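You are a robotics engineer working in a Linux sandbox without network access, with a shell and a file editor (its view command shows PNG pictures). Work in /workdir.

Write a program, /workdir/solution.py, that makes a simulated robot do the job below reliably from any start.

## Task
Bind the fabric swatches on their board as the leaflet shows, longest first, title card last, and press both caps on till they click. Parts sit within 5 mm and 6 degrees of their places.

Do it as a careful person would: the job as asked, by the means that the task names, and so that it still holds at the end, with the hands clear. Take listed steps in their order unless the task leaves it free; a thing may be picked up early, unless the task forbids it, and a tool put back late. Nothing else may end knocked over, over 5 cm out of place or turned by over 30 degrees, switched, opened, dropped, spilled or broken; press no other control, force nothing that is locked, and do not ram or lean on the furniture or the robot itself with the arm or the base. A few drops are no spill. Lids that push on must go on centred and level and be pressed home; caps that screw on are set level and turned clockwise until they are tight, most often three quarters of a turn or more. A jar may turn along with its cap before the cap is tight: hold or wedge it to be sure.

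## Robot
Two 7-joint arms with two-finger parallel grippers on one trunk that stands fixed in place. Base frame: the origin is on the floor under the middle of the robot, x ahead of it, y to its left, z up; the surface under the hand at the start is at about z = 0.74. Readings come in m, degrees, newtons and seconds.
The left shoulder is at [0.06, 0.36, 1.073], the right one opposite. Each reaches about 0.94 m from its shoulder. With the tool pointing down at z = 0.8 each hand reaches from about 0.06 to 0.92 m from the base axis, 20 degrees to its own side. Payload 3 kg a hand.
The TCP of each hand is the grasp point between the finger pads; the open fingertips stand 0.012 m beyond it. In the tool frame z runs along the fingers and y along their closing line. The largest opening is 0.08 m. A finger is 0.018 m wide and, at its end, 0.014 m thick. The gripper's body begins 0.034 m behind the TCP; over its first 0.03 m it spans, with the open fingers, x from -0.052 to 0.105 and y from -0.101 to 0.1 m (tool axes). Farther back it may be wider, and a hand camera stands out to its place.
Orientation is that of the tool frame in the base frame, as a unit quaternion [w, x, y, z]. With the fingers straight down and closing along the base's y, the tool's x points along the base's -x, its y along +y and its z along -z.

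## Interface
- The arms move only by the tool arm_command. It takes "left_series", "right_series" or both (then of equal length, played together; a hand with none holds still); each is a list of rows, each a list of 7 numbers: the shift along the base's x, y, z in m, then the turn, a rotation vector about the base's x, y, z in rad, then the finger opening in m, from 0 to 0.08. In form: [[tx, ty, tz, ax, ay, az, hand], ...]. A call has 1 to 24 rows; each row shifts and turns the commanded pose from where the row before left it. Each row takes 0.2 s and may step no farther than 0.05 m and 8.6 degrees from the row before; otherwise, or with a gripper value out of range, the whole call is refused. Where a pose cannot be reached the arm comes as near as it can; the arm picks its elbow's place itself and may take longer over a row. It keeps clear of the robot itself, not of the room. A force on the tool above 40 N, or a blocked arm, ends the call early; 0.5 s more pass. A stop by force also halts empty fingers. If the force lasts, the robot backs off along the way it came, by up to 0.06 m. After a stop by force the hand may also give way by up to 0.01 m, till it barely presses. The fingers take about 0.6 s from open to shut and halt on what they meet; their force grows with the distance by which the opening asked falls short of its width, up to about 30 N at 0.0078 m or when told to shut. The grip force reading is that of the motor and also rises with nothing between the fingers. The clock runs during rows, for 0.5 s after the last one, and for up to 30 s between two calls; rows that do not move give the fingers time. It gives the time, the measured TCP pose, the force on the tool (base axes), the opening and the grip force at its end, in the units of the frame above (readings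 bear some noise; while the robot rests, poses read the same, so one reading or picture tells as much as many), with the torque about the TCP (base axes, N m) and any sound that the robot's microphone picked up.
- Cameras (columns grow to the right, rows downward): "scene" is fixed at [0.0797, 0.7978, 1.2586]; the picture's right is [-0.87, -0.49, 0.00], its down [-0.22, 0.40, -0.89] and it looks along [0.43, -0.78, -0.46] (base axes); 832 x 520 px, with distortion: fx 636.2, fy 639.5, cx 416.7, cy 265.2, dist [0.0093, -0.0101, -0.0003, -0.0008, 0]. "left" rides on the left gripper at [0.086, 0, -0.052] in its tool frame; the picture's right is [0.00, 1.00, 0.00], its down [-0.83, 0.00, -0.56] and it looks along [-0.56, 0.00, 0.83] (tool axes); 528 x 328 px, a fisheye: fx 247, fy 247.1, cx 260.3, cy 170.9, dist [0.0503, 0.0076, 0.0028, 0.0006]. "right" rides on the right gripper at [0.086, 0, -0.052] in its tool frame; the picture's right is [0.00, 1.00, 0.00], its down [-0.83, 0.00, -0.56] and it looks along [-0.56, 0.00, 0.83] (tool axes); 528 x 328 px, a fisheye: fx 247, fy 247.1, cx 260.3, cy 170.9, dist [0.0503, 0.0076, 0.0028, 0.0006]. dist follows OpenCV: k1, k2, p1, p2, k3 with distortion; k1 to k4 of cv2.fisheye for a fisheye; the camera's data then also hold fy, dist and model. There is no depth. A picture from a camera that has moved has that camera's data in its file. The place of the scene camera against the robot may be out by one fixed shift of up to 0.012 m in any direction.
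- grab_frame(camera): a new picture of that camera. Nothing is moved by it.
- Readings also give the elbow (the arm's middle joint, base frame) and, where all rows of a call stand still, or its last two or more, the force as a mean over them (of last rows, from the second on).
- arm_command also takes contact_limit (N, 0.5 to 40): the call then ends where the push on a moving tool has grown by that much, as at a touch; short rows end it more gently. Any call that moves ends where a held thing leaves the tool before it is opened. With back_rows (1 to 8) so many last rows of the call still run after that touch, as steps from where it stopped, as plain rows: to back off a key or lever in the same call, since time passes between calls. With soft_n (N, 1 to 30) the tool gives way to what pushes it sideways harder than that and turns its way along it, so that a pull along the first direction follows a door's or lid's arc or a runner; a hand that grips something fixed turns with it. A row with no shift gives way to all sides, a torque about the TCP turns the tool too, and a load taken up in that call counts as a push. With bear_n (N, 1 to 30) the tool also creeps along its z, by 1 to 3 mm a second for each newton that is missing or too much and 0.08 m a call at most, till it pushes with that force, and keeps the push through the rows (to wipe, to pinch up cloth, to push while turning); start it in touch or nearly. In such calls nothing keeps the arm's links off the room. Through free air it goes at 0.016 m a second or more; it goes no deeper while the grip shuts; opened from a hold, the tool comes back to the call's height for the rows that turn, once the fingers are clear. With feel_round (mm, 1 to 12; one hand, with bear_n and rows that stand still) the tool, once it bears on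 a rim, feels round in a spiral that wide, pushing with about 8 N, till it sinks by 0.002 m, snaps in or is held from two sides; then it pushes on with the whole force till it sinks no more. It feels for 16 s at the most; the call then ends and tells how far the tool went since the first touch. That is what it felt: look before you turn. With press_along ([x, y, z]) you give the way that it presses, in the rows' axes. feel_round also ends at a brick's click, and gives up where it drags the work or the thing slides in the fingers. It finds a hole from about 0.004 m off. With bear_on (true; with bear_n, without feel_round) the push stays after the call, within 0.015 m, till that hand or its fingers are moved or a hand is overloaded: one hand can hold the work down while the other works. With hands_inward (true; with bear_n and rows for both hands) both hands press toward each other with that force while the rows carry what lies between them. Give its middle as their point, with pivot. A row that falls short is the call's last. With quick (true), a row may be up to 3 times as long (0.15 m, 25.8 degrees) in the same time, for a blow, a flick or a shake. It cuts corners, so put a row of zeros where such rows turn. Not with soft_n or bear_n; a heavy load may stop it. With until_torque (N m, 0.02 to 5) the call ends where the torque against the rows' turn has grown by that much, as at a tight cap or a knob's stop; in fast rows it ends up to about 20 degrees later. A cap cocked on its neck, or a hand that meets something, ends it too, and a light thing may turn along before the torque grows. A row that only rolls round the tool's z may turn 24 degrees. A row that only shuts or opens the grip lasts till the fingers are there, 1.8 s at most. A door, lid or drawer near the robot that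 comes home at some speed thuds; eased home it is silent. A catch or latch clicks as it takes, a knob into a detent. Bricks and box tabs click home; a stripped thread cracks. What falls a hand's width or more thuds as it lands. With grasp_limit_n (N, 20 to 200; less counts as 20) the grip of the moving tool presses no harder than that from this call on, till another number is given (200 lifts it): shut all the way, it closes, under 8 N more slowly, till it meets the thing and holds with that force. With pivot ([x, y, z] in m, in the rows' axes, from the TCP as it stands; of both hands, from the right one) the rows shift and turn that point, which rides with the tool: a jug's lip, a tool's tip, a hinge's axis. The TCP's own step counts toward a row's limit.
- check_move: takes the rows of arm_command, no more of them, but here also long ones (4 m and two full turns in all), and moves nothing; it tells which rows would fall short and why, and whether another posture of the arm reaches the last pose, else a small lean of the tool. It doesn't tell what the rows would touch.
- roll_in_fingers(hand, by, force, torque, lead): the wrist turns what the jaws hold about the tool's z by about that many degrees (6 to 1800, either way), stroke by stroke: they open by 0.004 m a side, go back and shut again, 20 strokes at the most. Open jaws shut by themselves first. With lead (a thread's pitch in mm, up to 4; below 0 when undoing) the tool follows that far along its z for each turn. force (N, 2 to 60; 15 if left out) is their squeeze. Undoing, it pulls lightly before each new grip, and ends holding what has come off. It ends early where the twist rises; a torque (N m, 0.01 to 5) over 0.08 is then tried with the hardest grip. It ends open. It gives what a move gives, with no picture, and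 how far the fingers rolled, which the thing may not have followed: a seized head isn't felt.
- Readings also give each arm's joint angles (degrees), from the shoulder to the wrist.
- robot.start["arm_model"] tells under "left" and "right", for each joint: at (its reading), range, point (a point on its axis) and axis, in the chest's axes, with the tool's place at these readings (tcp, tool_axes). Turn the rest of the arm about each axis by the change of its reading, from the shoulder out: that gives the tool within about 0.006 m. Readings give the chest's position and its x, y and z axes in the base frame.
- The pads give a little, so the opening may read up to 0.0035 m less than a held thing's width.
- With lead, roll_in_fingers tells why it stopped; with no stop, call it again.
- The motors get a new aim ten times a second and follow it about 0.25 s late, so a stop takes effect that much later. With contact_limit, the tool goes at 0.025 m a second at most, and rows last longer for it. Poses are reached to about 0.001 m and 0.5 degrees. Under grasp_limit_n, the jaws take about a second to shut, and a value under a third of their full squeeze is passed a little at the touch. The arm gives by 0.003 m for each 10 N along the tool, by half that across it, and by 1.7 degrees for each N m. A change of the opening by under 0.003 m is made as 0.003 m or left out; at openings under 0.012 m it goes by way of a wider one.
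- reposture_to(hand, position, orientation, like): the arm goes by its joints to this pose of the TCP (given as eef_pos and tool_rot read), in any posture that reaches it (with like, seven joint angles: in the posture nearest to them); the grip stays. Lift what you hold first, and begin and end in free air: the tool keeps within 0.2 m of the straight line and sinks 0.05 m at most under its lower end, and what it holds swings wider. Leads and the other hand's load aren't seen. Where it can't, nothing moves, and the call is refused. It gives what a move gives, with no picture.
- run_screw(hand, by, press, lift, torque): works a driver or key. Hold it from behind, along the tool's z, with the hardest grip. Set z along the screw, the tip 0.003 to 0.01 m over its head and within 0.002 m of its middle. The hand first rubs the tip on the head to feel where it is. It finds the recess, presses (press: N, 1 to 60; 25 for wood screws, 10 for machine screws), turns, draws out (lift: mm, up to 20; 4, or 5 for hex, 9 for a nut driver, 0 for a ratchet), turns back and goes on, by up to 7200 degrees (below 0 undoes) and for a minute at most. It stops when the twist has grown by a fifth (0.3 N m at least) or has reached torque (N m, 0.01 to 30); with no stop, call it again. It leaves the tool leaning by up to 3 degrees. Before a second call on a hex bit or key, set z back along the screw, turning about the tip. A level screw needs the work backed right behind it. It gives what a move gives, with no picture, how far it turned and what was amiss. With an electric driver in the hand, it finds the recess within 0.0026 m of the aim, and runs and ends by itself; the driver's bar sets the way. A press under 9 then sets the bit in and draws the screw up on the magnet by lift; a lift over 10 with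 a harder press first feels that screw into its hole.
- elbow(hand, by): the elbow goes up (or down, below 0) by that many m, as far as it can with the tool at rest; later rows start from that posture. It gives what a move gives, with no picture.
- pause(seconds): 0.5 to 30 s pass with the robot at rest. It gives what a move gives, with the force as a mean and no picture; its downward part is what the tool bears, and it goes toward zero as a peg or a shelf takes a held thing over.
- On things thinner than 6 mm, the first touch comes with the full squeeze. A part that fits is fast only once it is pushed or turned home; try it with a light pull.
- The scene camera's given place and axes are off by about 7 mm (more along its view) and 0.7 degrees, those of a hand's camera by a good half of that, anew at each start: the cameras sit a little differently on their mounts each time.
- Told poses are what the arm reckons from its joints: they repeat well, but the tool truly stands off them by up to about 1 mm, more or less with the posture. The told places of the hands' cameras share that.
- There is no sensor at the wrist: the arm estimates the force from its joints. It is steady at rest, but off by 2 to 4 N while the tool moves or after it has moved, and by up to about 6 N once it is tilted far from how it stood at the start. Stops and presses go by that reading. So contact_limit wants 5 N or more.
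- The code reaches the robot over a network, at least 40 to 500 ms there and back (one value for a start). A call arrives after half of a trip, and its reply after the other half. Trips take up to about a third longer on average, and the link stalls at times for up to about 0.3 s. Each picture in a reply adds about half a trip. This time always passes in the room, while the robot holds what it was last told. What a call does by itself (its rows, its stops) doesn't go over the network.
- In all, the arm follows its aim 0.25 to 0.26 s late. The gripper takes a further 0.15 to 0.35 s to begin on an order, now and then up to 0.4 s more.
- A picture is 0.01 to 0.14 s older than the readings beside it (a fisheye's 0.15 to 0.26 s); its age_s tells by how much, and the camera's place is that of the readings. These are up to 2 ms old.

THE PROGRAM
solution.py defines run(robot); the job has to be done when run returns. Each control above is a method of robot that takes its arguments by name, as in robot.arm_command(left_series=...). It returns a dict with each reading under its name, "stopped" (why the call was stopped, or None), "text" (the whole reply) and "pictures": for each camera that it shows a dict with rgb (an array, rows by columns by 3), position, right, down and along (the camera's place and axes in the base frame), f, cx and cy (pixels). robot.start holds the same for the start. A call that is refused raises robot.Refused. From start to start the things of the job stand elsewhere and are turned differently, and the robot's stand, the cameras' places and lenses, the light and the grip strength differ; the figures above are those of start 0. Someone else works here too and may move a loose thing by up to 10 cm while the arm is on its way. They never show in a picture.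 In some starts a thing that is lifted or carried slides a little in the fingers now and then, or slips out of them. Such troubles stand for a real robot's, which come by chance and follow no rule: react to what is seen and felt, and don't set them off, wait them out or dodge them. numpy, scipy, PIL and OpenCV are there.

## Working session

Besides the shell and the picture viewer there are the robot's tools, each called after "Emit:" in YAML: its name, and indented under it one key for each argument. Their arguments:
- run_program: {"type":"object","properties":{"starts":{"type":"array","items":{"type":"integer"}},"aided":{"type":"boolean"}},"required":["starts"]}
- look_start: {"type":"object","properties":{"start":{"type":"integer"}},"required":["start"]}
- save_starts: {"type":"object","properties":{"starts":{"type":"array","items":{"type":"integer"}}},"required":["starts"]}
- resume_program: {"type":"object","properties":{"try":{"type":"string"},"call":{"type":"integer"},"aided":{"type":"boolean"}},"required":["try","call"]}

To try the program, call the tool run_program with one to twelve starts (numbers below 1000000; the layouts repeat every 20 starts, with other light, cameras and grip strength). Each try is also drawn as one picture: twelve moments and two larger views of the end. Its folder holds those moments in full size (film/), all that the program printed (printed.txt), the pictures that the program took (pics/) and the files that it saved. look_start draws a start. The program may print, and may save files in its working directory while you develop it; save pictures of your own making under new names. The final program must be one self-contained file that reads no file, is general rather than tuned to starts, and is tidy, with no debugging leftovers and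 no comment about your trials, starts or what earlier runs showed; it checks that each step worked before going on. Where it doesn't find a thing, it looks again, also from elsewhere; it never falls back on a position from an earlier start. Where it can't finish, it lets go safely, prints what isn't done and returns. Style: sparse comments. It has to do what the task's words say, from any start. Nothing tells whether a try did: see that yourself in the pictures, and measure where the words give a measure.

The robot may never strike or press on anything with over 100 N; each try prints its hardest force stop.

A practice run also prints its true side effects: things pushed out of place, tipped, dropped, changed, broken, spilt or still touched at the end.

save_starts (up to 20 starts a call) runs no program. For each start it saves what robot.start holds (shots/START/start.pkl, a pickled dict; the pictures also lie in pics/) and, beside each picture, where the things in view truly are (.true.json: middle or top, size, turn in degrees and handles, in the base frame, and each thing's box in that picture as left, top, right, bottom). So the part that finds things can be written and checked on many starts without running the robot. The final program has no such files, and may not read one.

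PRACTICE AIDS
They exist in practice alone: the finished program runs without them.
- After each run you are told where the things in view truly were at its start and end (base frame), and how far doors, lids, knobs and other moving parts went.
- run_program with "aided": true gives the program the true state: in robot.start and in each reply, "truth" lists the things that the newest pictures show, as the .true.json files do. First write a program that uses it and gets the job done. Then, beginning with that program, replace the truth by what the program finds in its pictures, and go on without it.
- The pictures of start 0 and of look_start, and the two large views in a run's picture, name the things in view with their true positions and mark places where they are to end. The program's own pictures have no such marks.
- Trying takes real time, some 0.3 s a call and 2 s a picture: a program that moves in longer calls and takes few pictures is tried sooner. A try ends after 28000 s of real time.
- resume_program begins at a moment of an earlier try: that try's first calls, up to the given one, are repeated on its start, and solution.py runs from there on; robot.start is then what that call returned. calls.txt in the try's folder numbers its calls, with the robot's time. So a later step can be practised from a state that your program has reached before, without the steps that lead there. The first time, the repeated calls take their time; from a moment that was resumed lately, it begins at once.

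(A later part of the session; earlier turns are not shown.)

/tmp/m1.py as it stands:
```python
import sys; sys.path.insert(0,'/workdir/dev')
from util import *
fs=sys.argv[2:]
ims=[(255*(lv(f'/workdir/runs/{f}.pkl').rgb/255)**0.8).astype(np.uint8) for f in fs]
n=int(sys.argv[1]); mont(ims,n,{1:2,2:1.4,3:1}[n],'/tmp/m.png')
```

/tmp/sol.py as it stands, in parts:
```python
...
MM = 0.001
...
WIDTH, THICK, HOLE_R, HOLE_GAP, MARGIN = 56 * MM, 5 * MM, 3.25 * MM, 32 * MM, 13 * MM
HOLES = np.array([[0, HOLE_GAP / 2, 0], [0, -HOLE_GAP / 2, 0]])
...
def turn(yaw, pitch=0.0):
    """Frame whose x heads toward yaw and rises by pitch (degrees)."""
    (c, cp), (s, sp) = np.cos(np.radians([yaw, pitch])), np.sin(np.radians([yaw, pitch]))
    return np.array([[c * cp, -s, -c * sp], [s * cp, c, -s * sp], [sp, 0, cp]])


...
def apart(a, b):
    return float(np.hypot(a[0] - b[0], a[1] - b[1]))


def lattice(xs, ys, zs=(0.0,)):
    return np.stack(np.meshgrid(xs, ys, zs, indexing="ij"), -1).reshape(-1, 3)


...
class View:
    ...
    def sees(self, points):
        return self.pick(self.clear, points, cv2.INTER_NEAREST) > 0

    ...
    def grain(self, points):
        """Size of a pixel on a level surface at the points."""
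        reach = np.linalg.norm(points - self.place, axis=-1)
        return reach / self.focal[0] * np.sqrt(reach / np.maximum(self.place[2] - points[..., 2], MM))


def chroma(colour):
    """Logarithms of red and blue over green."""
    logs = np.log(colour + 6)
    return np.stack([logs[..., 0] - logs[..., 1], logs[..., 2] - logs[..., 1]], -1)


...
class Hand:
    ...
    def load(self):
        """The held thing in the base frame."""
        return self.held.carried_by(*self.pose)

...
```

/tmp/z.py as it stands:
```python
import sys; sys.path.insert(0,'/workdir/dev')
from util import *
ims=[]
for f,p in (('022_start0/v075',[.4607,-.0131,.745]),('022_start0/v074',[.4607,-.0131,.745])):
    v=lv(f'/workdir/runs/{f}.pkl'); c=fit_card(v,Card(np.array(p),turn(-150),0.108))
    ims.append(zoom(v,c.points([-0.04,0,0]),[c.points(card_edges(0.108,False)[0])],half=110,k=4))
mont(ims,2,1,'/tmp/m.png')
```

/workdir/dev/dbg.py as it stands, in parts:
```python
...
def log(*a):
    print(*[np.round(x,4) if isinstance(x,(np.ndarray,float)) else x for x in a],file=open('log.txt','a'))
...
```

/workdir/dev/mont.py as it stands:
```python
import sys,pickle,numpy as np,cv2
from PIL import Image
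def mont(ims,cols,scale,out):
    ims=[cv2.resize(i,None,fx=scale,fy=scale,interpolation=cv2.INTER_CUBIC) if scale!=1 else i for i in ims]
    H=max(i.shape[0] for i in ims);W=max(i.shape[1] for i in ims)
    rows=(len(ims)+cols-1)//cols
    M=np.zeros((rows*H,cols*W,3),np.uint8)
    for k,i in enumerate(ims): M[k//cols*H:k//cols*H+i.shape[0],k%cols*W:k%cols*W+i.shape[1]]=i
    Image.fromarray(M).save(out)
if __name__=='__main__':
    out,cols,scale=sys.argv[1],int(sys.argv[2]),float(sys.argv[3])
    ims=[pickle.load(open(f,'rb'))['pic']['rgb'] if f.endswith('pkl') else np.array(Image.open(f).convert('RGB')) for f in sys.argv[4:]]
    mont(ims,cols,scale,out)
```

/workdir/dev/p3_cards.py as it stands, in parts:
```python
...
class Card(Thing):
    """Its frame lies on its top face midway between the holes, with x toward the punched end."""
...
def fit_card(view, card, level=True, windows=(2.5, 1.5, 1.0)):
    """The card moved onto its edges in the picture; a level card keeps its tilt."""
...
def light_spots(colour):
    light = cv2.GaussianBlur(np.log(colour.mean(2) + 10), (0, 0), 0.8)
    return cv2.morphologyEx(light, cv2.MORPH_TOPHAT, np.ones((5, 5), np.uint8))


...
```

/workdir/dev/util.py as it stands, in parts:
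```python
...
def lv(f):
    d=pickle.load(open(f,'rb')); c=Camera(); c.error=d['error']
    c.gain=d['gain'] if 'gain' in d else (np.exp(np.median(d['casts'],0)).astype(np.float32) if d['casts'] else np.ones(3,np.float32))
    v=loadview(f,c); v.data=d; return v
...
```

```bash
cd /workdir && sed -n '/PLAN_CARD 7/,/EXAMINE_CAP/p' runs/022_start7/log.txt | grep -v "^  play" | cut -c1-200 | head -60
```

```text
PLAN_CARD 7 right pos [-35.0, 0.0, 2.0] lean 47.0 roll 0.0 yaw 0.0 op 0.072 DOWN at [688.2, -256.9, 756.0] yaw 10 pitch 0 roll 0 sup 0.00 | err [-1.1, 0.9, 0.5] true tilt 0
PUT_DOWN
STRAIGHTEN right
  look v111.pkl
  board None
NOTE_CARD_HOME False
  board None
  look v112.pkl
SEEK_CARD DOWN at [517.6, -58.1, 745.0] yaw -50 pitch 0 roll 0 sup 1.00 | err [-0.3, 0.1, 0.5] true tilt 180
PLAN_CARD 7 right pos [-15.0, -0.0, 10.9] lean 47.0 roll 0.0 yaw 0.0 op 0.072 DOWN at [517.6, -58.1, 745.0] yaw -50 pitch 0 roll 0 sup 1.00 | err [-0.3, 0.1, 0.5] true tilt 180
  look v113.pkl
PICK_CARD False
PLAN_CARD 7 right pos [-29.0, 0.0, 8.7] lean 4.0 roll 0.0 yaw 0.0 op 0.072 at [517.4, -57.9, 745.0] yaw -50 pitch 0 roll 0 sup 0.99 | err [-0.5, 0.3, 0.5] true tilt 180
  look v114.pkl
PICK_CARD False
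PLAN_CARD 7 right pos [-15.0, -0.0, 10.9] lean 47.0 roll 0.0 yaw 0.0 op 0.072 DOWN at [517.3, -58.2, 745.0] yaw -50 pitch 0 roll 0 sup 1.00 | err [-0.6, -0.1, 0.5] true tilt 180
  look v115.pkl
  look v116.pkl
PICK_CARD True
  look v117.pkl
REGARD_CARD pos [-19.6, -1.0, 5.1] lean 20.7 roll 2.5 yaw -2.3
THREAD_CARD HELD
PUT_DOWN
  look v118.pkl
  board None
NOTE_CARD_HOME False
  board None
  look v119.pkl
SEEK_CARD DOWN at [557.0, -13.7, 745.0] yaw 26 pitch 0 roll 0 sup 0.98 | err [-0.6, 0.1, 0.5] true tilt 180
PLAN_CARD 7 left pos [-15.0, -0.0, 10.9] lean 47.0 roll 0.0 yaw -0.0 op 0.072 DOWN at [557.0, -13.7, 745.0] yaw 26 pitch 0 roll 0 sup 0.98 | err [-0.6, 0.1, 0.5] true tilt 180
  look v120.pkl
  look v121.pkl
PICK_CARD False
PLAN_CARD 7 right pos [-29.0, -0.0, 8.7] lean 4.0 roll 0.0 yaw -0.0 op 0.072 at [556.2, -15.4, 745.0] yaw 26 pitch 0 roll 0 sup 1.00 | err [-1.5, -1.6, 0.5] true tilt 180
  look v122.pkl
  look v123.pkl
PICK_CARD True
  look v124.pkl
REGARD_CARD pos [-29.3, -0.5, 7.5] lean 5.9 roll 0.1 yaw 0.2
  look v125.pkl
REGARD_CARD pos [-28.7, -0.3, 8.9] lean 3.7 roll 0.4 yaw 0.4
  board ([690.8, 66.4, 802.0], -3.1, 32.2, 0.8)
  look v126.pkl
REGARD_CARD pos [-28.4, 0.1, 8.4] lean 4.9 roll 0.4 yaw 0.3
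  look v127.pkl
REGARD_CARD pos [-28.4, 0.1, 8.7] lean 4.4 roll 0.7 yaw 0.2
THREAD_CARD 
  look v128.pkl
  board ([690.6, 66.3, 802.0], -3.0, 32.3, 0.8)
NOTE_CARD_HOME True
  look v129.pkl
  look v130.pkl
  look v131.pkl
EXAMINE_CAP at [610.7, 0.0, 748.1] dome -180/0 sup 0.85 | err [-0.3, -1.0, 0.1] true tilt 0 yaw 154
```

```bash
cd /workdir && cat > /tmp/t9.py <<'E'
import sys; sys.path.insert(0,'/workdir/dev')
from util import *
ims=[]
for n in range(111,129):
    v=lv(f'/workdir/runs/022_start7/v{n}.pkl')
    t=[t for t in v.truth if t['name']=='title card'][0]; best=None
    for side in (90,-90):
        y=t['yaw']+side; c=fit_card(v,Card(np.array(t['centre'])+turn(y)[:,0]*(0.063/2-MARGIN)+[0,0,THICK/2],turn(y),0.063,True))
        if best is None or c.support>best.support: best=c
    points = best.points(lattice(np.arange(-42, -6) * MM, np.arange(-23, 24) * MM)).reshape(36, 47, 3)
    colour, shown = v.colour(points), v.sees(points)
    if shown[:26].sum()<10: continue
    seam = np.subtract(*(np.log(np.median(colour[rows][shown[rows]], 0) + 6) for rows in (np.s_[22:26],np.s_[33:])))
    print(n,round(best.support,2),round(best.grain*1000,2),shown[:26].mean().round(2),np.percentile(light_spots(colour)[:26][shown[:26]],[50,90,95]).round(3),seam.round(2),np.median(colour,(0,1)).round())
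E
python /tmp/t9.py; python /tmp/m1.py 3 022_start7/v113 022_start7/v116 022_start7/v117 022_start7/v121 022_start7/v123 022_start7/v128
```

```text
111 0.99 0.88 1.0 [0.009 0.03  0.036] [0.03 0.01 0.02] [35. 70. 69.]
112 1.0 0.63 1.0 [0.011 0.03  0.035] [0.04 0.02 0.02] [32. 67. 65.]
113 0.99 0.79 1.0 [0.012 0.031 0.038] [0.03 0.02 0.02] [37. 77. 76.]
114 1.0 0.65 1.0 [0.009 0.023 0.028] [0.05 0.03 0.03] [46. 83. 82.]
115 1.0 0.79 1.0 [0.01  0.027 0.034] [0.04 0.02 0.02] [38. 79. 78.]
116 1.0 0.61 1.0 [0.009 0.025 0.03 ] [0.07 0.04 0.04] [34. 73. 73.]
117 0.81 0.51 1.0 [0.005 0.021 0.026] [0.12 0.15 0.15] [30. 63. 63.]
118 0.99 0.88 1.0 [0.013 0.035 0.041] [-0.01 -0.02 -0.02] [32. 68. 66.]
119 0.98 0.66 1.0 [0.011 0.029 0.034] [-0.01 -0.01 -0.01] [32. 67. 66.]
120 0.99 0.76 1.0 [0.    0.005 0.007] [-0.02 -0.01 -0.01] [38. 81. 79.]
121 1.0 0.58 1.0 [0.    0.01  0.014] [-0.18 -0.16 -0.17] [28. 62. 60.]
122 0.97 0.65 1.0 [0.012 0.033 0.039] [0.02 0.01 0.01] [32. 67. 66.]
123 0.99 0.49 1.0 [0.011 0.032 0.04 ] [ 0.02  0.   -0.01] [27. 58. 57.]
124 0.97 0.42 1.0 [0.009 0.032 0.04 ] [ 0.04 -0.02 -0.01] [26. 51. 49.]
125 0.97 0.42 1.0 [0.009 0.034 0.041] [-0.03 -0.05 -0.04] [21. 46. 44.]
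126 1.0 0.42 1.0 [0.006 0.029 0.034] [-0.04 -0.06 -0.06] [25. 53. 50.]
127 0.9 0.42 1.0 [0.007 0.031 0.04 ] [-0.08 -0.06  0.04] [24. 50. 48.]
128 0.87 0.42 1.0 [0.011 0.032 0.04 ] [0.01 0.01 0.01] [26. 57. 54.]
```

View /tmp/m.png

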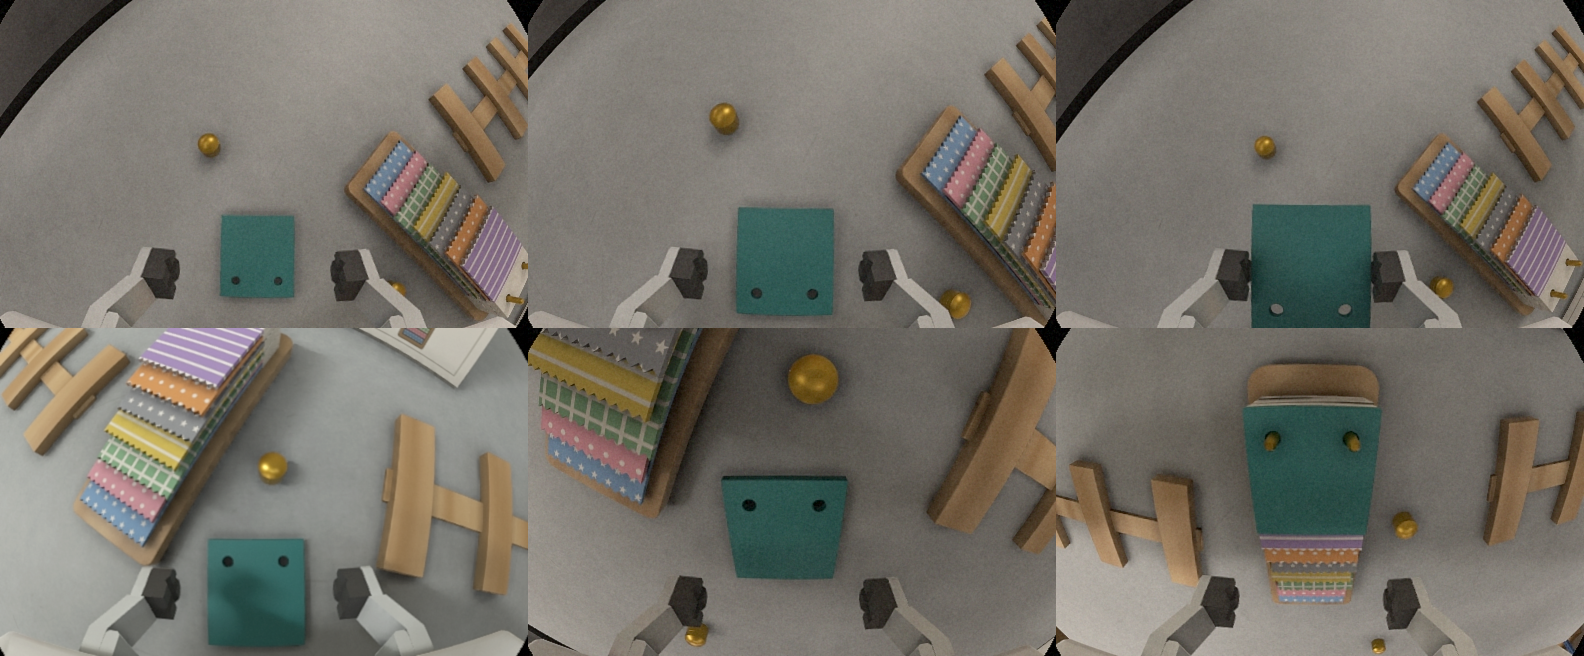

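```bash
cd /workdir && cat > /tmp/t10.py <<'E'
import sys; sys.path.insert(0,'/workdir/dev')
from util import *
import random
random.seed(0)
fs=glob.glob('/workdir/runs/01[5-9]_start*/v*.pkl')+glob.glob('/workdir/runs/02[12]_start*/v*.pkl')
R={}
for f in fs:
    d=pickle.load(open(f,'rb'))
    T=[t for t in d['truth'] or [] if t['name']=='title card' and (t['tilt']<3 or t['tilt']>177)]
    if not T or not np.any(d['error']): continue
    t=T[0]
    if apart(t['centre'],d['pic']['position'])>0.13: continue
    v=lv(f); best=None
    for side in (90,-90):
        y=t['yaw']+side; c=Card(np.array(t['centre'])+turn(y)[:,0]*(0.063/2-MARGIN)+[0,0,THICK/2],turn(y),0.063,True)
        if not v.sees(c.points(HOLES)).all() or v.grain(c.place)>1.6*MM: continue
        c=fit_card(v,c)
        if best is None or c.support>best.support: best=c
    if best is None or best.support<0.8: continue
    points = best.points(lattice(np.arange(-42, -6) * MM, np.arange(-23, 24) * MM)).reshape(36, 47, 3)
    colour, shown = v.colour(points), v.sees(points)
    if shown[:26].mean()<0.5: continue
    red=chroma(cv2.blur(colour,(3,3)))[:26,:,0][shown[:26]]
    R.setdefault((t['tilt']>90,int(best.grain>0.9*MM)),[]).append((np.percentile(red,90)-np.percentile(red,20),f[-20:]))
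for k in sorted(R):
    a=sorted(R[k]); print(k,len(a),[(round(float(x),2),f) for x,f in (a[-4:] if k[0] else a[:5])],np.median([x for x,_ in a]))
E
python /tmp/t10.py; sed -i 's/v075/v083/; s/v074/v084/' /tmp/z.py; python /tmp/z.py
```

```text
(False, 0) 409 [(0.25, '016_start11/v038.pkl'), (0.28, '022_start34/v060.pkl'), (0.28, '016_start18/v038.pkl'), (0.28, '016_start11/v037.pkl'), (0.28, '016_start11/v039.pkl')] 0.5146506
(False, 1) 14 [(0.33, '017_start12/v019.pkl'), (0.34, '019_start12/v020.pkl'), (0.36, '/022_start0/v024.pkl'), (0.36, '/017_start1/v037.pkl'), (0.36, '/022_start0/v019.pkl')] 0.40548128
(True, 0) 49 [(0.13, '/022_start7/v149.pkl'), (0.14, '019_start12/v110.pkl'), (0.14, '019_start12/v112.pkl'), (0.14, '019_start12/v111.pkl')] 0.069871455
(True, 1) 1 [(0.02, '/021_start0/v032.pkl')] 0.023941517
```

View /tmp/m.png

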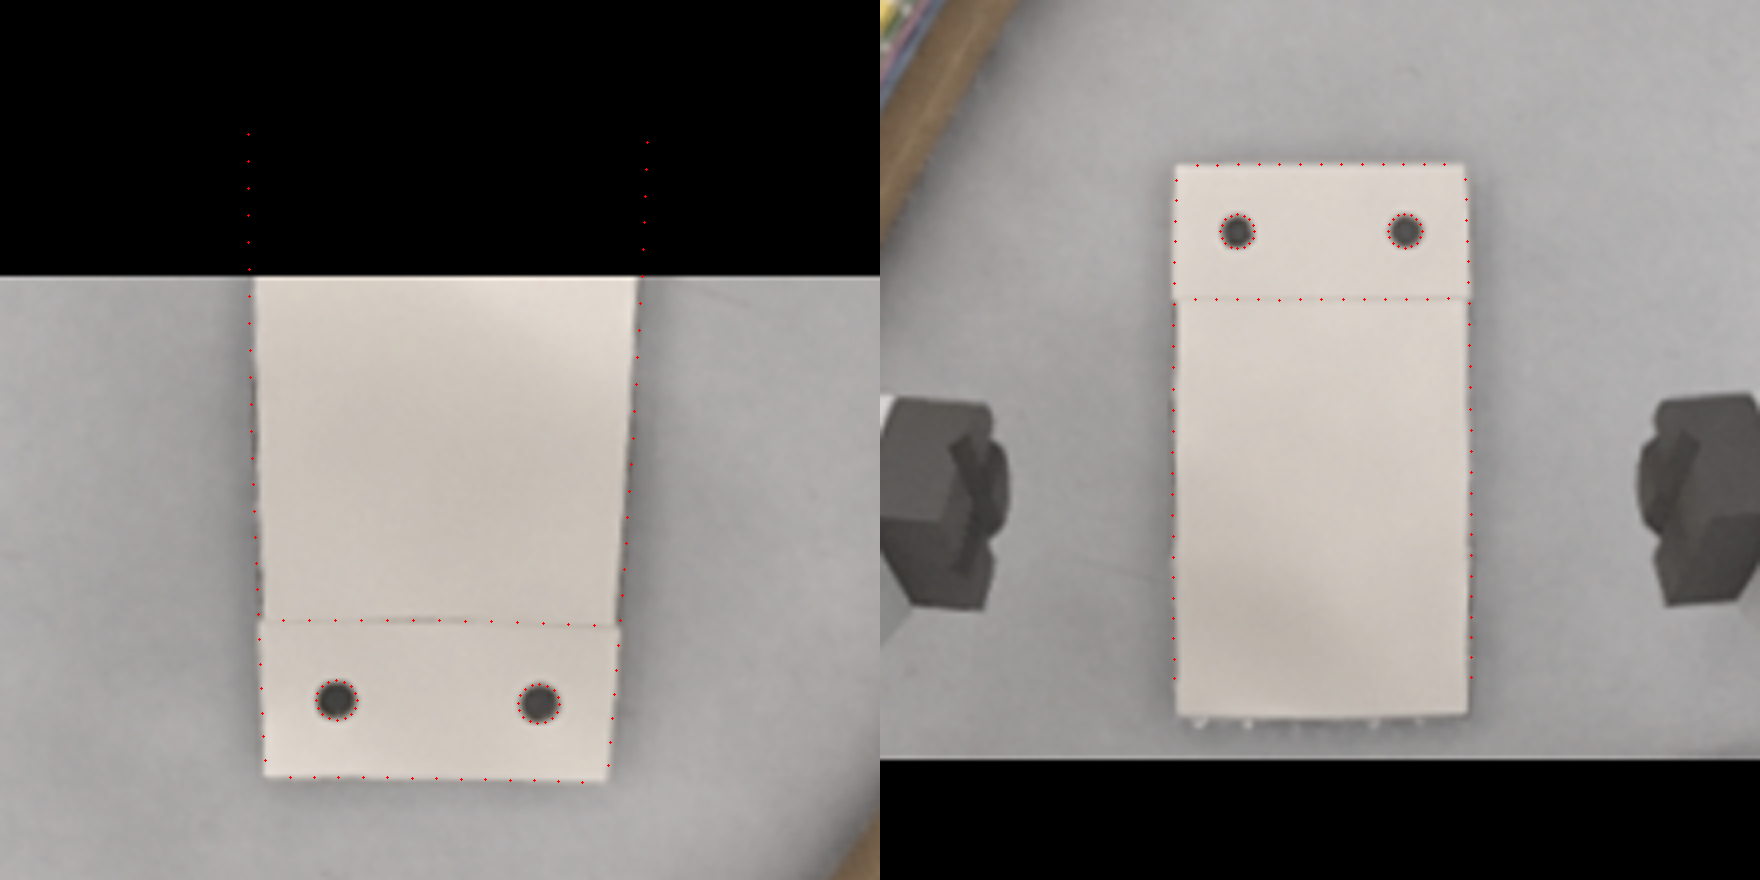

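```bash
cd /workdir && python - <<'E'
s=open('/tmp/t10.py').read()
s=s.replace("    red=chroma(cv2.blur(colour,(3,3)))[:26,:,0][shown[:26]]\n","    red,green,_=cv2.blur(colour,(3,3))[:26][shown[:26]].T\n    w=(red-green*np.median(red/(green+1)))/(np.median(green)+1)\n")
s=s.replace("np.percentile(red,90)-np.percentile(red,20)","np.percentile(w,90)-np.percentile(w,20)")
open('/tmp/t10.py','w').write(s)
E
python /tmp/t10.py
```

```text
(False, 0) 409 [(0.22, '016_start11/v038.pkl'), (0.23, '022_start34/v060.pkl'), (0.24, '016_start11/v039.pkl'), (0.24, '016_start11/v037.pkl'), (0.25, '/016_start9/v038.pkl')] 0.4059915
(False, 1) 14 [(0.27, '017_start12/v019.pkl'), (0.27, '019_start12/v020.pkl'), (0.29, '/022_start0/v024.pkl'), (0.29, '/022_start0/v019.pkl'), (0.29, '/017_start1/v037.pkl')] 0.31896752
(True, 0) 49 [(0.08, '/022_start7/v126.pkl'), (0.09, '/022_start7/v127.pkl'), (0.1, '/022_start7/v155.pkl'), (0.1, '/022_start7/v139.pkl')] 0.04200775
(True, 1) 1 [(0.02, '/021_start0/v032.pkl')] 0.015001663
```

```bash
cd /workdir && sed -n '/v115/,/v118/p' runs/022_start7/log.txt | cut -c1-170; for s in 23 34; do echo; grep -n -E "INJECTED|PLAN_CA|SHOVE|SEEK_CARD|PUT_DOWN|EXAMINE|PICK_CA. False|SET_CAP|HELD" runs/022_start$s/log.txt | sed -E 's/roll -?0.0 yaw -?0.0 //; s/\| err/e/; s/true tilt/T/' | cut -c1-150 | grep -v "sup 0.00"; done
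```

```text
  look v115.pkl
  play r 3 {'contact_limit': 9} -> [0.5079, -0.0469, 0.7843] hd -230 ln 47 F [-1.6, -0.6, -0.6] op 0.0717 t 560.1   
  look v116.pkl
  play r 7 {'contact_limit': 9} -> [0.5081, -0.0461, 0.7561] hd -230 ln 47 F [-1.0, -0.9, -1.7] op 0.0717 t 563.3   
  play r 4 {'grasp_limit_n': 20} -> [0.5081, -0.0461, 0.756] hd -230 ln 47 F [-1.0, -0.9, -1.7] op 0.0552 t 565.8   
  play r 4  -> [0.5081, -0.0457, 0.84] hd -230 ln 47 F [-0.7, -1.3, -2.2] op 0.0552 t 567.2   
PICK_CARD True
  look v117.pkl
REGARD_CARD pos [-19.6, -1.0, 5.1] lean 20.7 roll 2.5 yaw -2.3
THREAD_CARD HELD
PUT_DOWN
  play r 43  -> [0.4974, -0.0428, 0.9274] hd -147 ln -2 F [-0.2, 1.0, -2.0] op 0.0444 t 572.3 STOP the held thing left the tool; the commanded p ['heard: thud'] 
  play r 4  -> [0.4974, -0.0428, 0.9275] hd -147 ln -2 F [-0.6, 0.9, -1.4] op 0.0684 t 574.1   
  play r 9 {'contact_limit': 9} -> [0.4972, -0.0437, 1.0078] hd -147 ln -2 F [0.7, -1.3, -1.8] op 0.0684 t 578.2   
  play r 27  -> [0.4606, -0.0564, 0.8903] hd 26 ln 12 F [-2.7, 0.1, 0.3] op 0.0684 t 584.9   
  look v118.pkl

111:INJECTED DROP
123:SEEK_CARD at [665.3, 236.3, 757.9] yaw -7 pitch -3 roll -5 sup 0.98 e [-1.8, 0.3, 2.2] T 5
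124:PLAN_CARD 1 left pos [-49.3, -0.6, 8.5] lean 4.0 op 0.072 at [665.3, 236.3, 757.9] yaw -7 pitch -3 roll -5 sup 0.98 e [-1.8, 0.3, 2.2] T 5
158:PLAN_CARD 2 right pos [-35.0, -0.0, 2.0] lean 20.0 op 0.072 at [640.5, 87.5, 756.0] yaw -6 pitch 0 roll 0 sup 1.00 e [-0.2, 0.7, 0.5] T 0
169:INJECTED DROP
191:SEEK_CARD at [660.6, -2.2, 767.0] yaw 16 pitch 0 roll 0 sup 0.99 e [-0.2, 0.4, 0.5] T 0
192:PLAN_CARD 2 left pos [-49.0, -0.0, 8.5] lean 4.0 op 0.072 at [660.6, -2.2, 767.0] yaw 16 pitch 0 roll 0 sup 0.99 e [-0.2, 0.4, 0.5] T 0
259:PLAN_CARD 4 left pos [-35.0, -0.0, 2.6] lean 4.0 op 0.072 at [652.9, 348.8, 756.0] yaw -6 pitch 0 roll 0 sup 1.00 e [-0.8, 0.3, 0.5] T 0
324:PLAN_CARD 6 right pos [-42.0, -0.0, 2.0] lean 20.0 op 0.072 at [619.8, 176.7, 756.0] yaw -6 pitch 0 roll 0 sup 0.99 e [-0.0, 0.4, 0.5] T 0
336:INJECTED DROP
358:SEEK_CARD at [660.4, -2.1, 787.0] yaw 15 pitch 0 roll 0 sup 0.99 e [0.2, 1.2, 0.5] T 0
359:PLAN_CARD 6 right pos [-29.0, 0.0, 8.5] lean 4.0 op 0.072 at [660.4, -2.1, 787.0] yaw 15 pitch 0 roll 0 sup 0.99 e [0.2, 1.2, 0.5] T 0
438:EXAMINE_CAP at [435.3, 235.2, 748.3] dome -180/0 sup 0.85 e [-0.7, 0.2, 0.3] T 0 yaw -121
439:PLAN_CAP left hd 80 lean 5 op 0.034 off [0.0, 0.0, 6.3]
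454:INJECTED DROP
458:SET_CAP False
467:EXAMINE_CAP at [688.5, 35.4, 800.3] dome 70/90 sup 0.77 e [-1.5, 0.4, 0.3] T 90 yaw 158
468:PLAN_CAP None
475:SHOVE [0.6594 0.0452 0.8003]
484:EXAMINE_CAP at [646.2, 48.7, 748.6] dome -120/90 sup 0.53 e [-2.8, -0.3, -0.4] T 144 yaw -1
485:PLAN_CAP None
492:SHOVE [0.6384 0.0782 0.7486]
501:EXAMINE_CAP at [641.1, 66.2, 748.3] dome -50/90 sup 0.81 e [-1.9, 1.2, 0.3] T 90 yaw 45
502:PLAN_CAP None
509:SHOVE [0.6643 0.0855 0.7483]
518:EXAMINE_CAP at [650.2, 75.8, 748.8] dome -50/90 sup 0.88 e [-1.8, 0.8, 0.8] T 90 yaw 44
519:PLAN_CAP None
526:SHOVE [0.6739 0.0951 0.7488]
535:EXAMINE_CAP at [659.9, 84.3, 748.7] dome -50/90 sup 0.86 e [-1.1, 0.3, 0.7] T 90 yaw -137
536:PLAN_CAP None
544:SHOVE [0.6909 0.0819 0.7487]
555:EXAMINE_CAP at [493.8, -278.8, 748.3] dome -180/0 sup 0.85 e [-0.2, 1.2, 0.3] T 0 yaw 31
556:PLAN_CAP right hd -90 lean 5 op 0.034 off [0.0, 0.0, 6.3]
567:INJECTED DROP
571:SET_CAP False
580:EXAMINE_CAP at [545.5, -215.8, 748.3] dome -180/0 sup 0.78 e [0.5, 1.2, 0.3] T 0 yaw 67
581:PLAN_CAP right hd 0 lean 5 op 0.034 off [0.0, 0.0, 6.3]
610:SET_CAP True
618:EXAMINE_CAP at [667.8, 82.3, 746.6] dome -180/180 sup 0.53 e [-2.2, 2.3, -2.4] T 144 yaw -133
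619:PLAN_CAP right hd -40 lean 40 op 0.034 off [0.0, 0.0, 9.5]
631:PUT_DOWN
646:EXAMINE_CAP at [476.1, -16.7, 749.7] dome -80/90 sup 0.58 e [0.1, -0.7, 0.7] T 144 yaw -140
647:PLAN_CAP right hd -80 lean -26 op 0.034 off [0.0, 0.0, 8.3]
650:PICK_CAP False
657:EXAMINE_CAP at [476.0, -16.6, 749.5] dome -80/90 sup 0.60 e [-0.0, -0.6, 0.5] T 144 yaw -140
658:PLAN_CAP right hd -80 lean -26 op 0.034 off [0.0, 0.0, 8.3]
661:PICK_CAP False
668:EXAMINE_CAP at [476.0, -16.4, 749.6] dome -70/90 sup 0.56 e [-0.0, -0.4, 0.6] T 144 yaw -140
669:PLAN_CAP right hd -70 lean -18 op 0.034 off [0.0, 0.0, 7.8]
672:PICK_CAP False
679:EXAMINE_CAP at [475.8, -16.7, 749.6] dome -80/90 sup 0.58 e [-0.2, -0.7, 0.6] T 144 yaw -140
680:PLAN_CAP right hd -80 lean -26 op 0.034 off [0.0, 0.0, 8.3]
683:PICK_CAP False
690:EXAMINE_CAP at [475.7, -16.8, 748.6] dome -80/90 sup 0.60 e [-0.3, -0.8, -0.4] T 144 yaw -140
691:PLAN_CAP right hd -80 lean -26 op 0.024 off [0.0, 0.0, 8.3]
697:PICK_CAP False
704:EXAMINE_CAP at [475.8, -16.9, 748.7] dome -80/90 sup 0.58 e [-0.2, -0.9, -0.3] T 144 yaw -140
705:PLAN_CAP right hd -80 lean -26 op 0.034 off [0.0, 0.0, 8.3]
716:PUT_DOWN
730:EXAMINE_CAP at [475.1, 33.2, 748.7] dome 90/90 sup 0.62 e [-0.9, 2.2, -0.3] T 144 yaw 177
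731:PLAN_CAP left hd 90 lean -18 op 0.034 off [0.0, 0.0, 7.8]
734:PICK_CAP False
741:EXAMINE_CAP at [475.1, 33.2, 749.9] dome 90/90 sup 0.63 e [-0.9, 2.2, 0.9] T 144 yaw 177
742:PLAN_CAP right hd -90 lean 47 op 0.034 off [0.0, 0.0, 8.4]
754:PUT_DOWN
768:EXAMINE_CAP at [452.4, 36.3, 750.6] dome -180/180 sup 0.84 e [-1.6, 0.3, 2.6] T 180 yaw -140
769:PLAN_CAP left hd 100 lean 40 op 0.034 off [0.0, 0.0, 8.6]
780:PUT_DOWN
795:EXAMINE_CAP at [456.3, 1.2, 748.8] dome -110/90 sup 0.87 e [-0.7, 1.2, 0.8] T 90 yaw 162
796:PLAN_CAP left hd 70 lean 47 op 0.034 off [0.0, 0.0, 8.4]
807:PUT_DOWN
821:EXAMINE_CAP at [459.8, -19.9, 748.3] dome -180/0 sup 0.85 e [-0.2, 1.1, 0.3] T 0 yaw 145
822:PLAN_CAP right hd 0 lean 5 op 0.034 off [0.0, 0.0, 6.3]
851:SET_CAP True

98:INJECTED DROP
118:SEEK_CARD at [622.7, 7.2, 762.0] yaw 17 pitch 0 roll 0 sup 0.99 e [-1.2, 0.0, 0.5] T 0
119:PLAN_CARD 1 left pos [-58.0, -0.0, 9.4] lean 20.0 op 0.072 at [622.7, 7.2, 762.0] yaw 17 pitch 0 roll 0 sup 0.99 e [-1.2, 0.0, 0.5] T 0
148:INJECTED FLIP
156:PUT_DOWN
169:SEEK_CARD DOWN at [526.4, 92.4, 744.3] yaw -11 pitch 10 roll 0 sup 0.94 e [-0.3, 0.6, -10.0] T 180
170:PLAN_CARD 2 right pos [1.7, 0.0, 11.3] lean 41.0 op 0.072 DOWN at [526.4, 92.4, 744.3] yaw -11 pitch 10 roll 0 sup 0.94 e [-0.3, 0.6, -10.0] T 180
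184:SEEK_CARD DOWN at [526.2, 92.4, 744.5] yaw -11 pitch 10 roll 0 sup 0.93 e [-0.6, 0.6, -9.6] T 180
186:PLAN_CARD 2 left pos [1.7, 0.0, 11.5] lean 41.0 op 0.072 DOWN at [526.2, 92.4, 744.5] yaw -11 pitch 10 roll 0 sup 0.93 e [-0.6, 0.6, -9.6] T 180
192:PLAN_CARD 2 left pos [-58.0, 0.0, 10.9] lean 47.0 op 0.072 DOWN at [527.0, 92.4, 745.0] yaw -10 pitch 0 roll 0 sup 0.85 e [-1.0, 0.5, 0.5] T 180
203:THREAD_CARD HELD
204:PUT_DOWN
221:SEEK_CARD at [518.5, 104.5, 745.0] yaw 9 pitch 0 roll 0 sup 0.89 e [-1.7, 0.3, 0.5] T 0
222:PLAN_CARD 2 left pos [-49.0, 0.0, 8.7] lean 4.0 op 0.072 at [518.5, 104.5, 745.0] yaw 9 pitch 0 roll 0 sup 0.89 e [-1.7, 0.3, 0.5] T 0
300:INJECTED DROP
312:SEEK_CARD at [653.5, 121.6, 756.2] yaw 10 pitch 4 roll 13 sup 0.84 e [-1.8, -0.1, -0.8] T 15
313:PLAN_CARD 4 left pos [0.5, 1.7, 9.5] lean 20.0 op 0.063 at [653.5, 121.6, 756.2] yaw 10 pitch 4 roll 13 sup 0.84 e [-1.8, -0.1, -0.8] T 15
324:THREAD_CARD HELD
325:PUT_DOWN
337:SEEK_CARD at [538.1, 99.5, 745.0] yaw 12 pitch 0 roll 0 sup 0.97 e [-1.1, 0.4, 0.5] T 0
338:PLAN_CARD 4 left pos [-35.0, 0.0, 8.7] lean 4.0 op 0.072 at [538.1, 99.5, 745.0] yaw 12 pitch 0 roll 0 sup 0.97 e [-1.1, 0.4, 0.5] T 0
386:INJECTED DROP
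408:SEEK_CARD DOWN at [657.5, -53.7, 745.0] yaw 18 pitch 6 roll -1 sup 0.94 e [1.1, -0.0, -3.0] T 180
409:PLAN_CARD 5 None DOWN at [657.5, -53.7, 745.0] yaw 18 pitch 6 roll -1 sup 0.94 e [1.1, -0.0, -3.0] T 180
416:SHOVE [ 0.5727 -0.0818  0.745 ]
424:SEEK_CARD DOWN at [609.9, -69.5, 745.1] yaw 18 pitch 8 roll -0 sup 0.99 e [1.7, 0.0, -3.9] T 180
425:PLAN_CARD 5 None DOWN at [609.9, -69.5, 745.1] yaw 18 pitch 8 roll -0 sup 0.99 e [1.7, 0.0, -3.9] T 180
432:SHOVE [ 0.5178 -0.1005  0.7451]
442:SEEK_CARD DOWN at [525.2, -97.6, 745.3] yaw 18 pitch 11 roll -1 sup 0.90 e [1.5, 0.2, -5.8] T 180
443:PLAN_CARD 5 None DOWN at [525.2, -97.6, 745.3] yaw 18 pitch 11 roll -1 sup 0.90 e [1.5, 0.2, -5.8] T 180
450:SHOVE [ 0.4898 -0.1101  0.7453]
458:SEEK_CARD DOWN at [496.6, -106.6, 745.3] yaw 18 pitch 11 roll -2 sup 0.88 e [1.9, 1.2, -5.7] T 180
459:PLAN_CARD 5 left pos [1.9, -0.3, 11.5] lean 41.0 op 0.062 DOWN at [496.6, -106.6, 745.3] yaw 18 pitch 11 roll -2 sup 0.88 e [1.9, 1.2, -5.7] T 180
473:SEEK_CARD DOWN at [496.9, -106.9, 745.1] yaw 18 pitch 13 roll -1 sup 0.91 e [2.4, 1.0, -6.8] T 180
475:PLAN_CARD 5 left pos [2.1, -0.2, 11.2] lean 41.0 op 0.067 DOWN at [496.9, -106.9, 745.1] yaw 18 pitch 13 roll -1 sup 0.91 e [2.4, 1.0, -6.8] T 180
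489:SEEK_CARD DOWN at [496.5, -107.1, 744.4] yaw 18 pitch 9 roll -1 sup 0.96 e [1.5, 0.8, -5.4] T 180
491:PLAN_CARD 5 None DOWN at [496.5, -107.1, 744.4] yaw 18 pitch 9 roll -1 sup 0.96 e [1.5, 0.8, -5.4] T 180
498:SHOVE [ 0.4603 -0.1189  0.7444]
506:SEEK_CARD DOWN at [467.5, -116.6, 744.7] yaw 18 pitch 9 roll 1 sup 0.92 e [1.4, 0.3, -5.1] T 180
507:PLAN_CARD 5 left pos [1.5, 0.1, 11.4] lean 41.0 op 0.072 DOWN at [467.5, -116.6, 744.7] yaw 18 pitch 9 roll 1 sup 0.92 e [1.4, 0.3, -5.1] T 180
512:PLAN_CARD 5 right pos [3.1, 0.2, 11.4] lean 41.0 op 0.072 DOWN at [465.4, -116.9, 744.7] yaw 18 pitch 18 roll 1 sup 0.84 e [0.9, 0.5, -10.2] T 180
517:PLAN_CARD 5 right pos [-29.0, 0.0, 10.9] lean 47.0 op 0.067 DOWN at [467.6, -116.5, 745.0] yaw 18 pitch 0 roll 0 sup 0.90 e [0.7, 0.1, 0.5] T 180
528:THREAD_CARD HELD
529:PUT_DOWN
541:SEEK_CARD at [516.1, -134.3, 745.0] yaw 10 pitch 0 roll 0 sup 0.95 e [1.1, -0.2, 0.5] T 0
542:PLAN_CARD 5 right pos [-35.0, -0.0, 8.7] lean -4.0 op 0.067 at [516.1, -134.3, 745.0] yaw 10 pitch 0 roll 0 sup 0.95 e [1.1, -0.2, 0.5] T 0
590:INJECTED DROP
610:SEEK_CARD at [626.8, 15.4, 787.0] yaw 16 pitch 0 roll 0 sup 0.96 e [-1.3, 0.3, 0.5] T 0
611:PLAN_CARD 6 left pos [-29.0, 0.0, 8.5] lean 4.0 op 0.072 at [626.8, 15.4, 787.0] yaw 16 pitch 0 roll 0 sup 0.96 e [-1.3, 0.3, 0.5] T 0
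652:INJECTED DROP
664:SEEK_CARD at [693.5, -288.1, 756.0] yaw -0 pitch 0 roll 0 sup 1.00 e [0.0, -0.1, 0.5] T 0
665:PLAN_CARD 7 right pos [-35.0, -0.0, 2.0] lean 12.0 op 0.072 at [693.5, -288.1, 756.0] yaw -0 pitch 0 roll 0 sup 1.00 e [0.0, -0.1, 0.5] T 0
726:EXAMINE_CAP at [556.1, 192.3, 748.2] dome -180/0 sup 0.79 e [-0.9, 0.3, 0.2] T 0 yaw -175
727:PLAN_CAP left hd 10 lean 5 op 0.034 off [0.0, 0.0, 6.3]
738:INJECTED DROP
742:SET_CAP False
751:EXAMINE_CAP at [545.6, 166.4, 748.7] dome -40/90 sup 0.86 e [-1.4, 0.4, 0.7] T 90 yaw -127
752:PLAN_CAP left hd -40 lean -26 op 0.034 off [0.0, 0.0, 8.3]
763:PUT_DOWN
764:INJECTED DROP
777:EXAMINE_CAP at [539.2, 141.8, 749.0] dome -90/90 sup 0.87 e [-1.8, 0.8, 1.0] T 90 yaw 3
778:PLAN_CAP left hd 90 lean 47 op 0.034 off [0.0, 0.0, 8.4]
797:EXAMINE_CAP at [592.6, 77.8, 750.9] dome -180/180 sup 0.83 e [-1.4, 0.8, 2.9] T 180 yaw 172
798:PLAN_CAP right hd -10 lean 40 op 0.034 off [0.0, 0.0, 8.6]
810:PUT_DOWN
824:EXAMINE_CAP at [494.8, 78.3, 749.0] dome -170/90 sup 0.83 e [-1.2, 0.3, 1.0] T 90 yaw -83
825:PLAN_CAP left hd 10 lean 47 op 0.034 off [0.0, 0.0, 8.4]
836:PUT_DOWN
849:EXAMINE_CAP at [473.7, 77.7, 748.0] dome -180/0 sup 0.83 e [-1.3, 0.7, -0.0] T 0 yaw -5
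850:PLAN_CAP left hd 0 lean 5 op 0.034 off [0.0, 0.0, 6.3]
878:SET_CAP True
886:EXAMINE_CAP at [495.7, -420.6, 749.5] dome -180/0 sup 0.84 e [0.7, 0.4, 1.5] T 0 yaw -3
887:PLAN_CAP right hd -70 lean 5 op 0.034 off [0.0, 0.0, 6.3]
947:SET_CAP True
```

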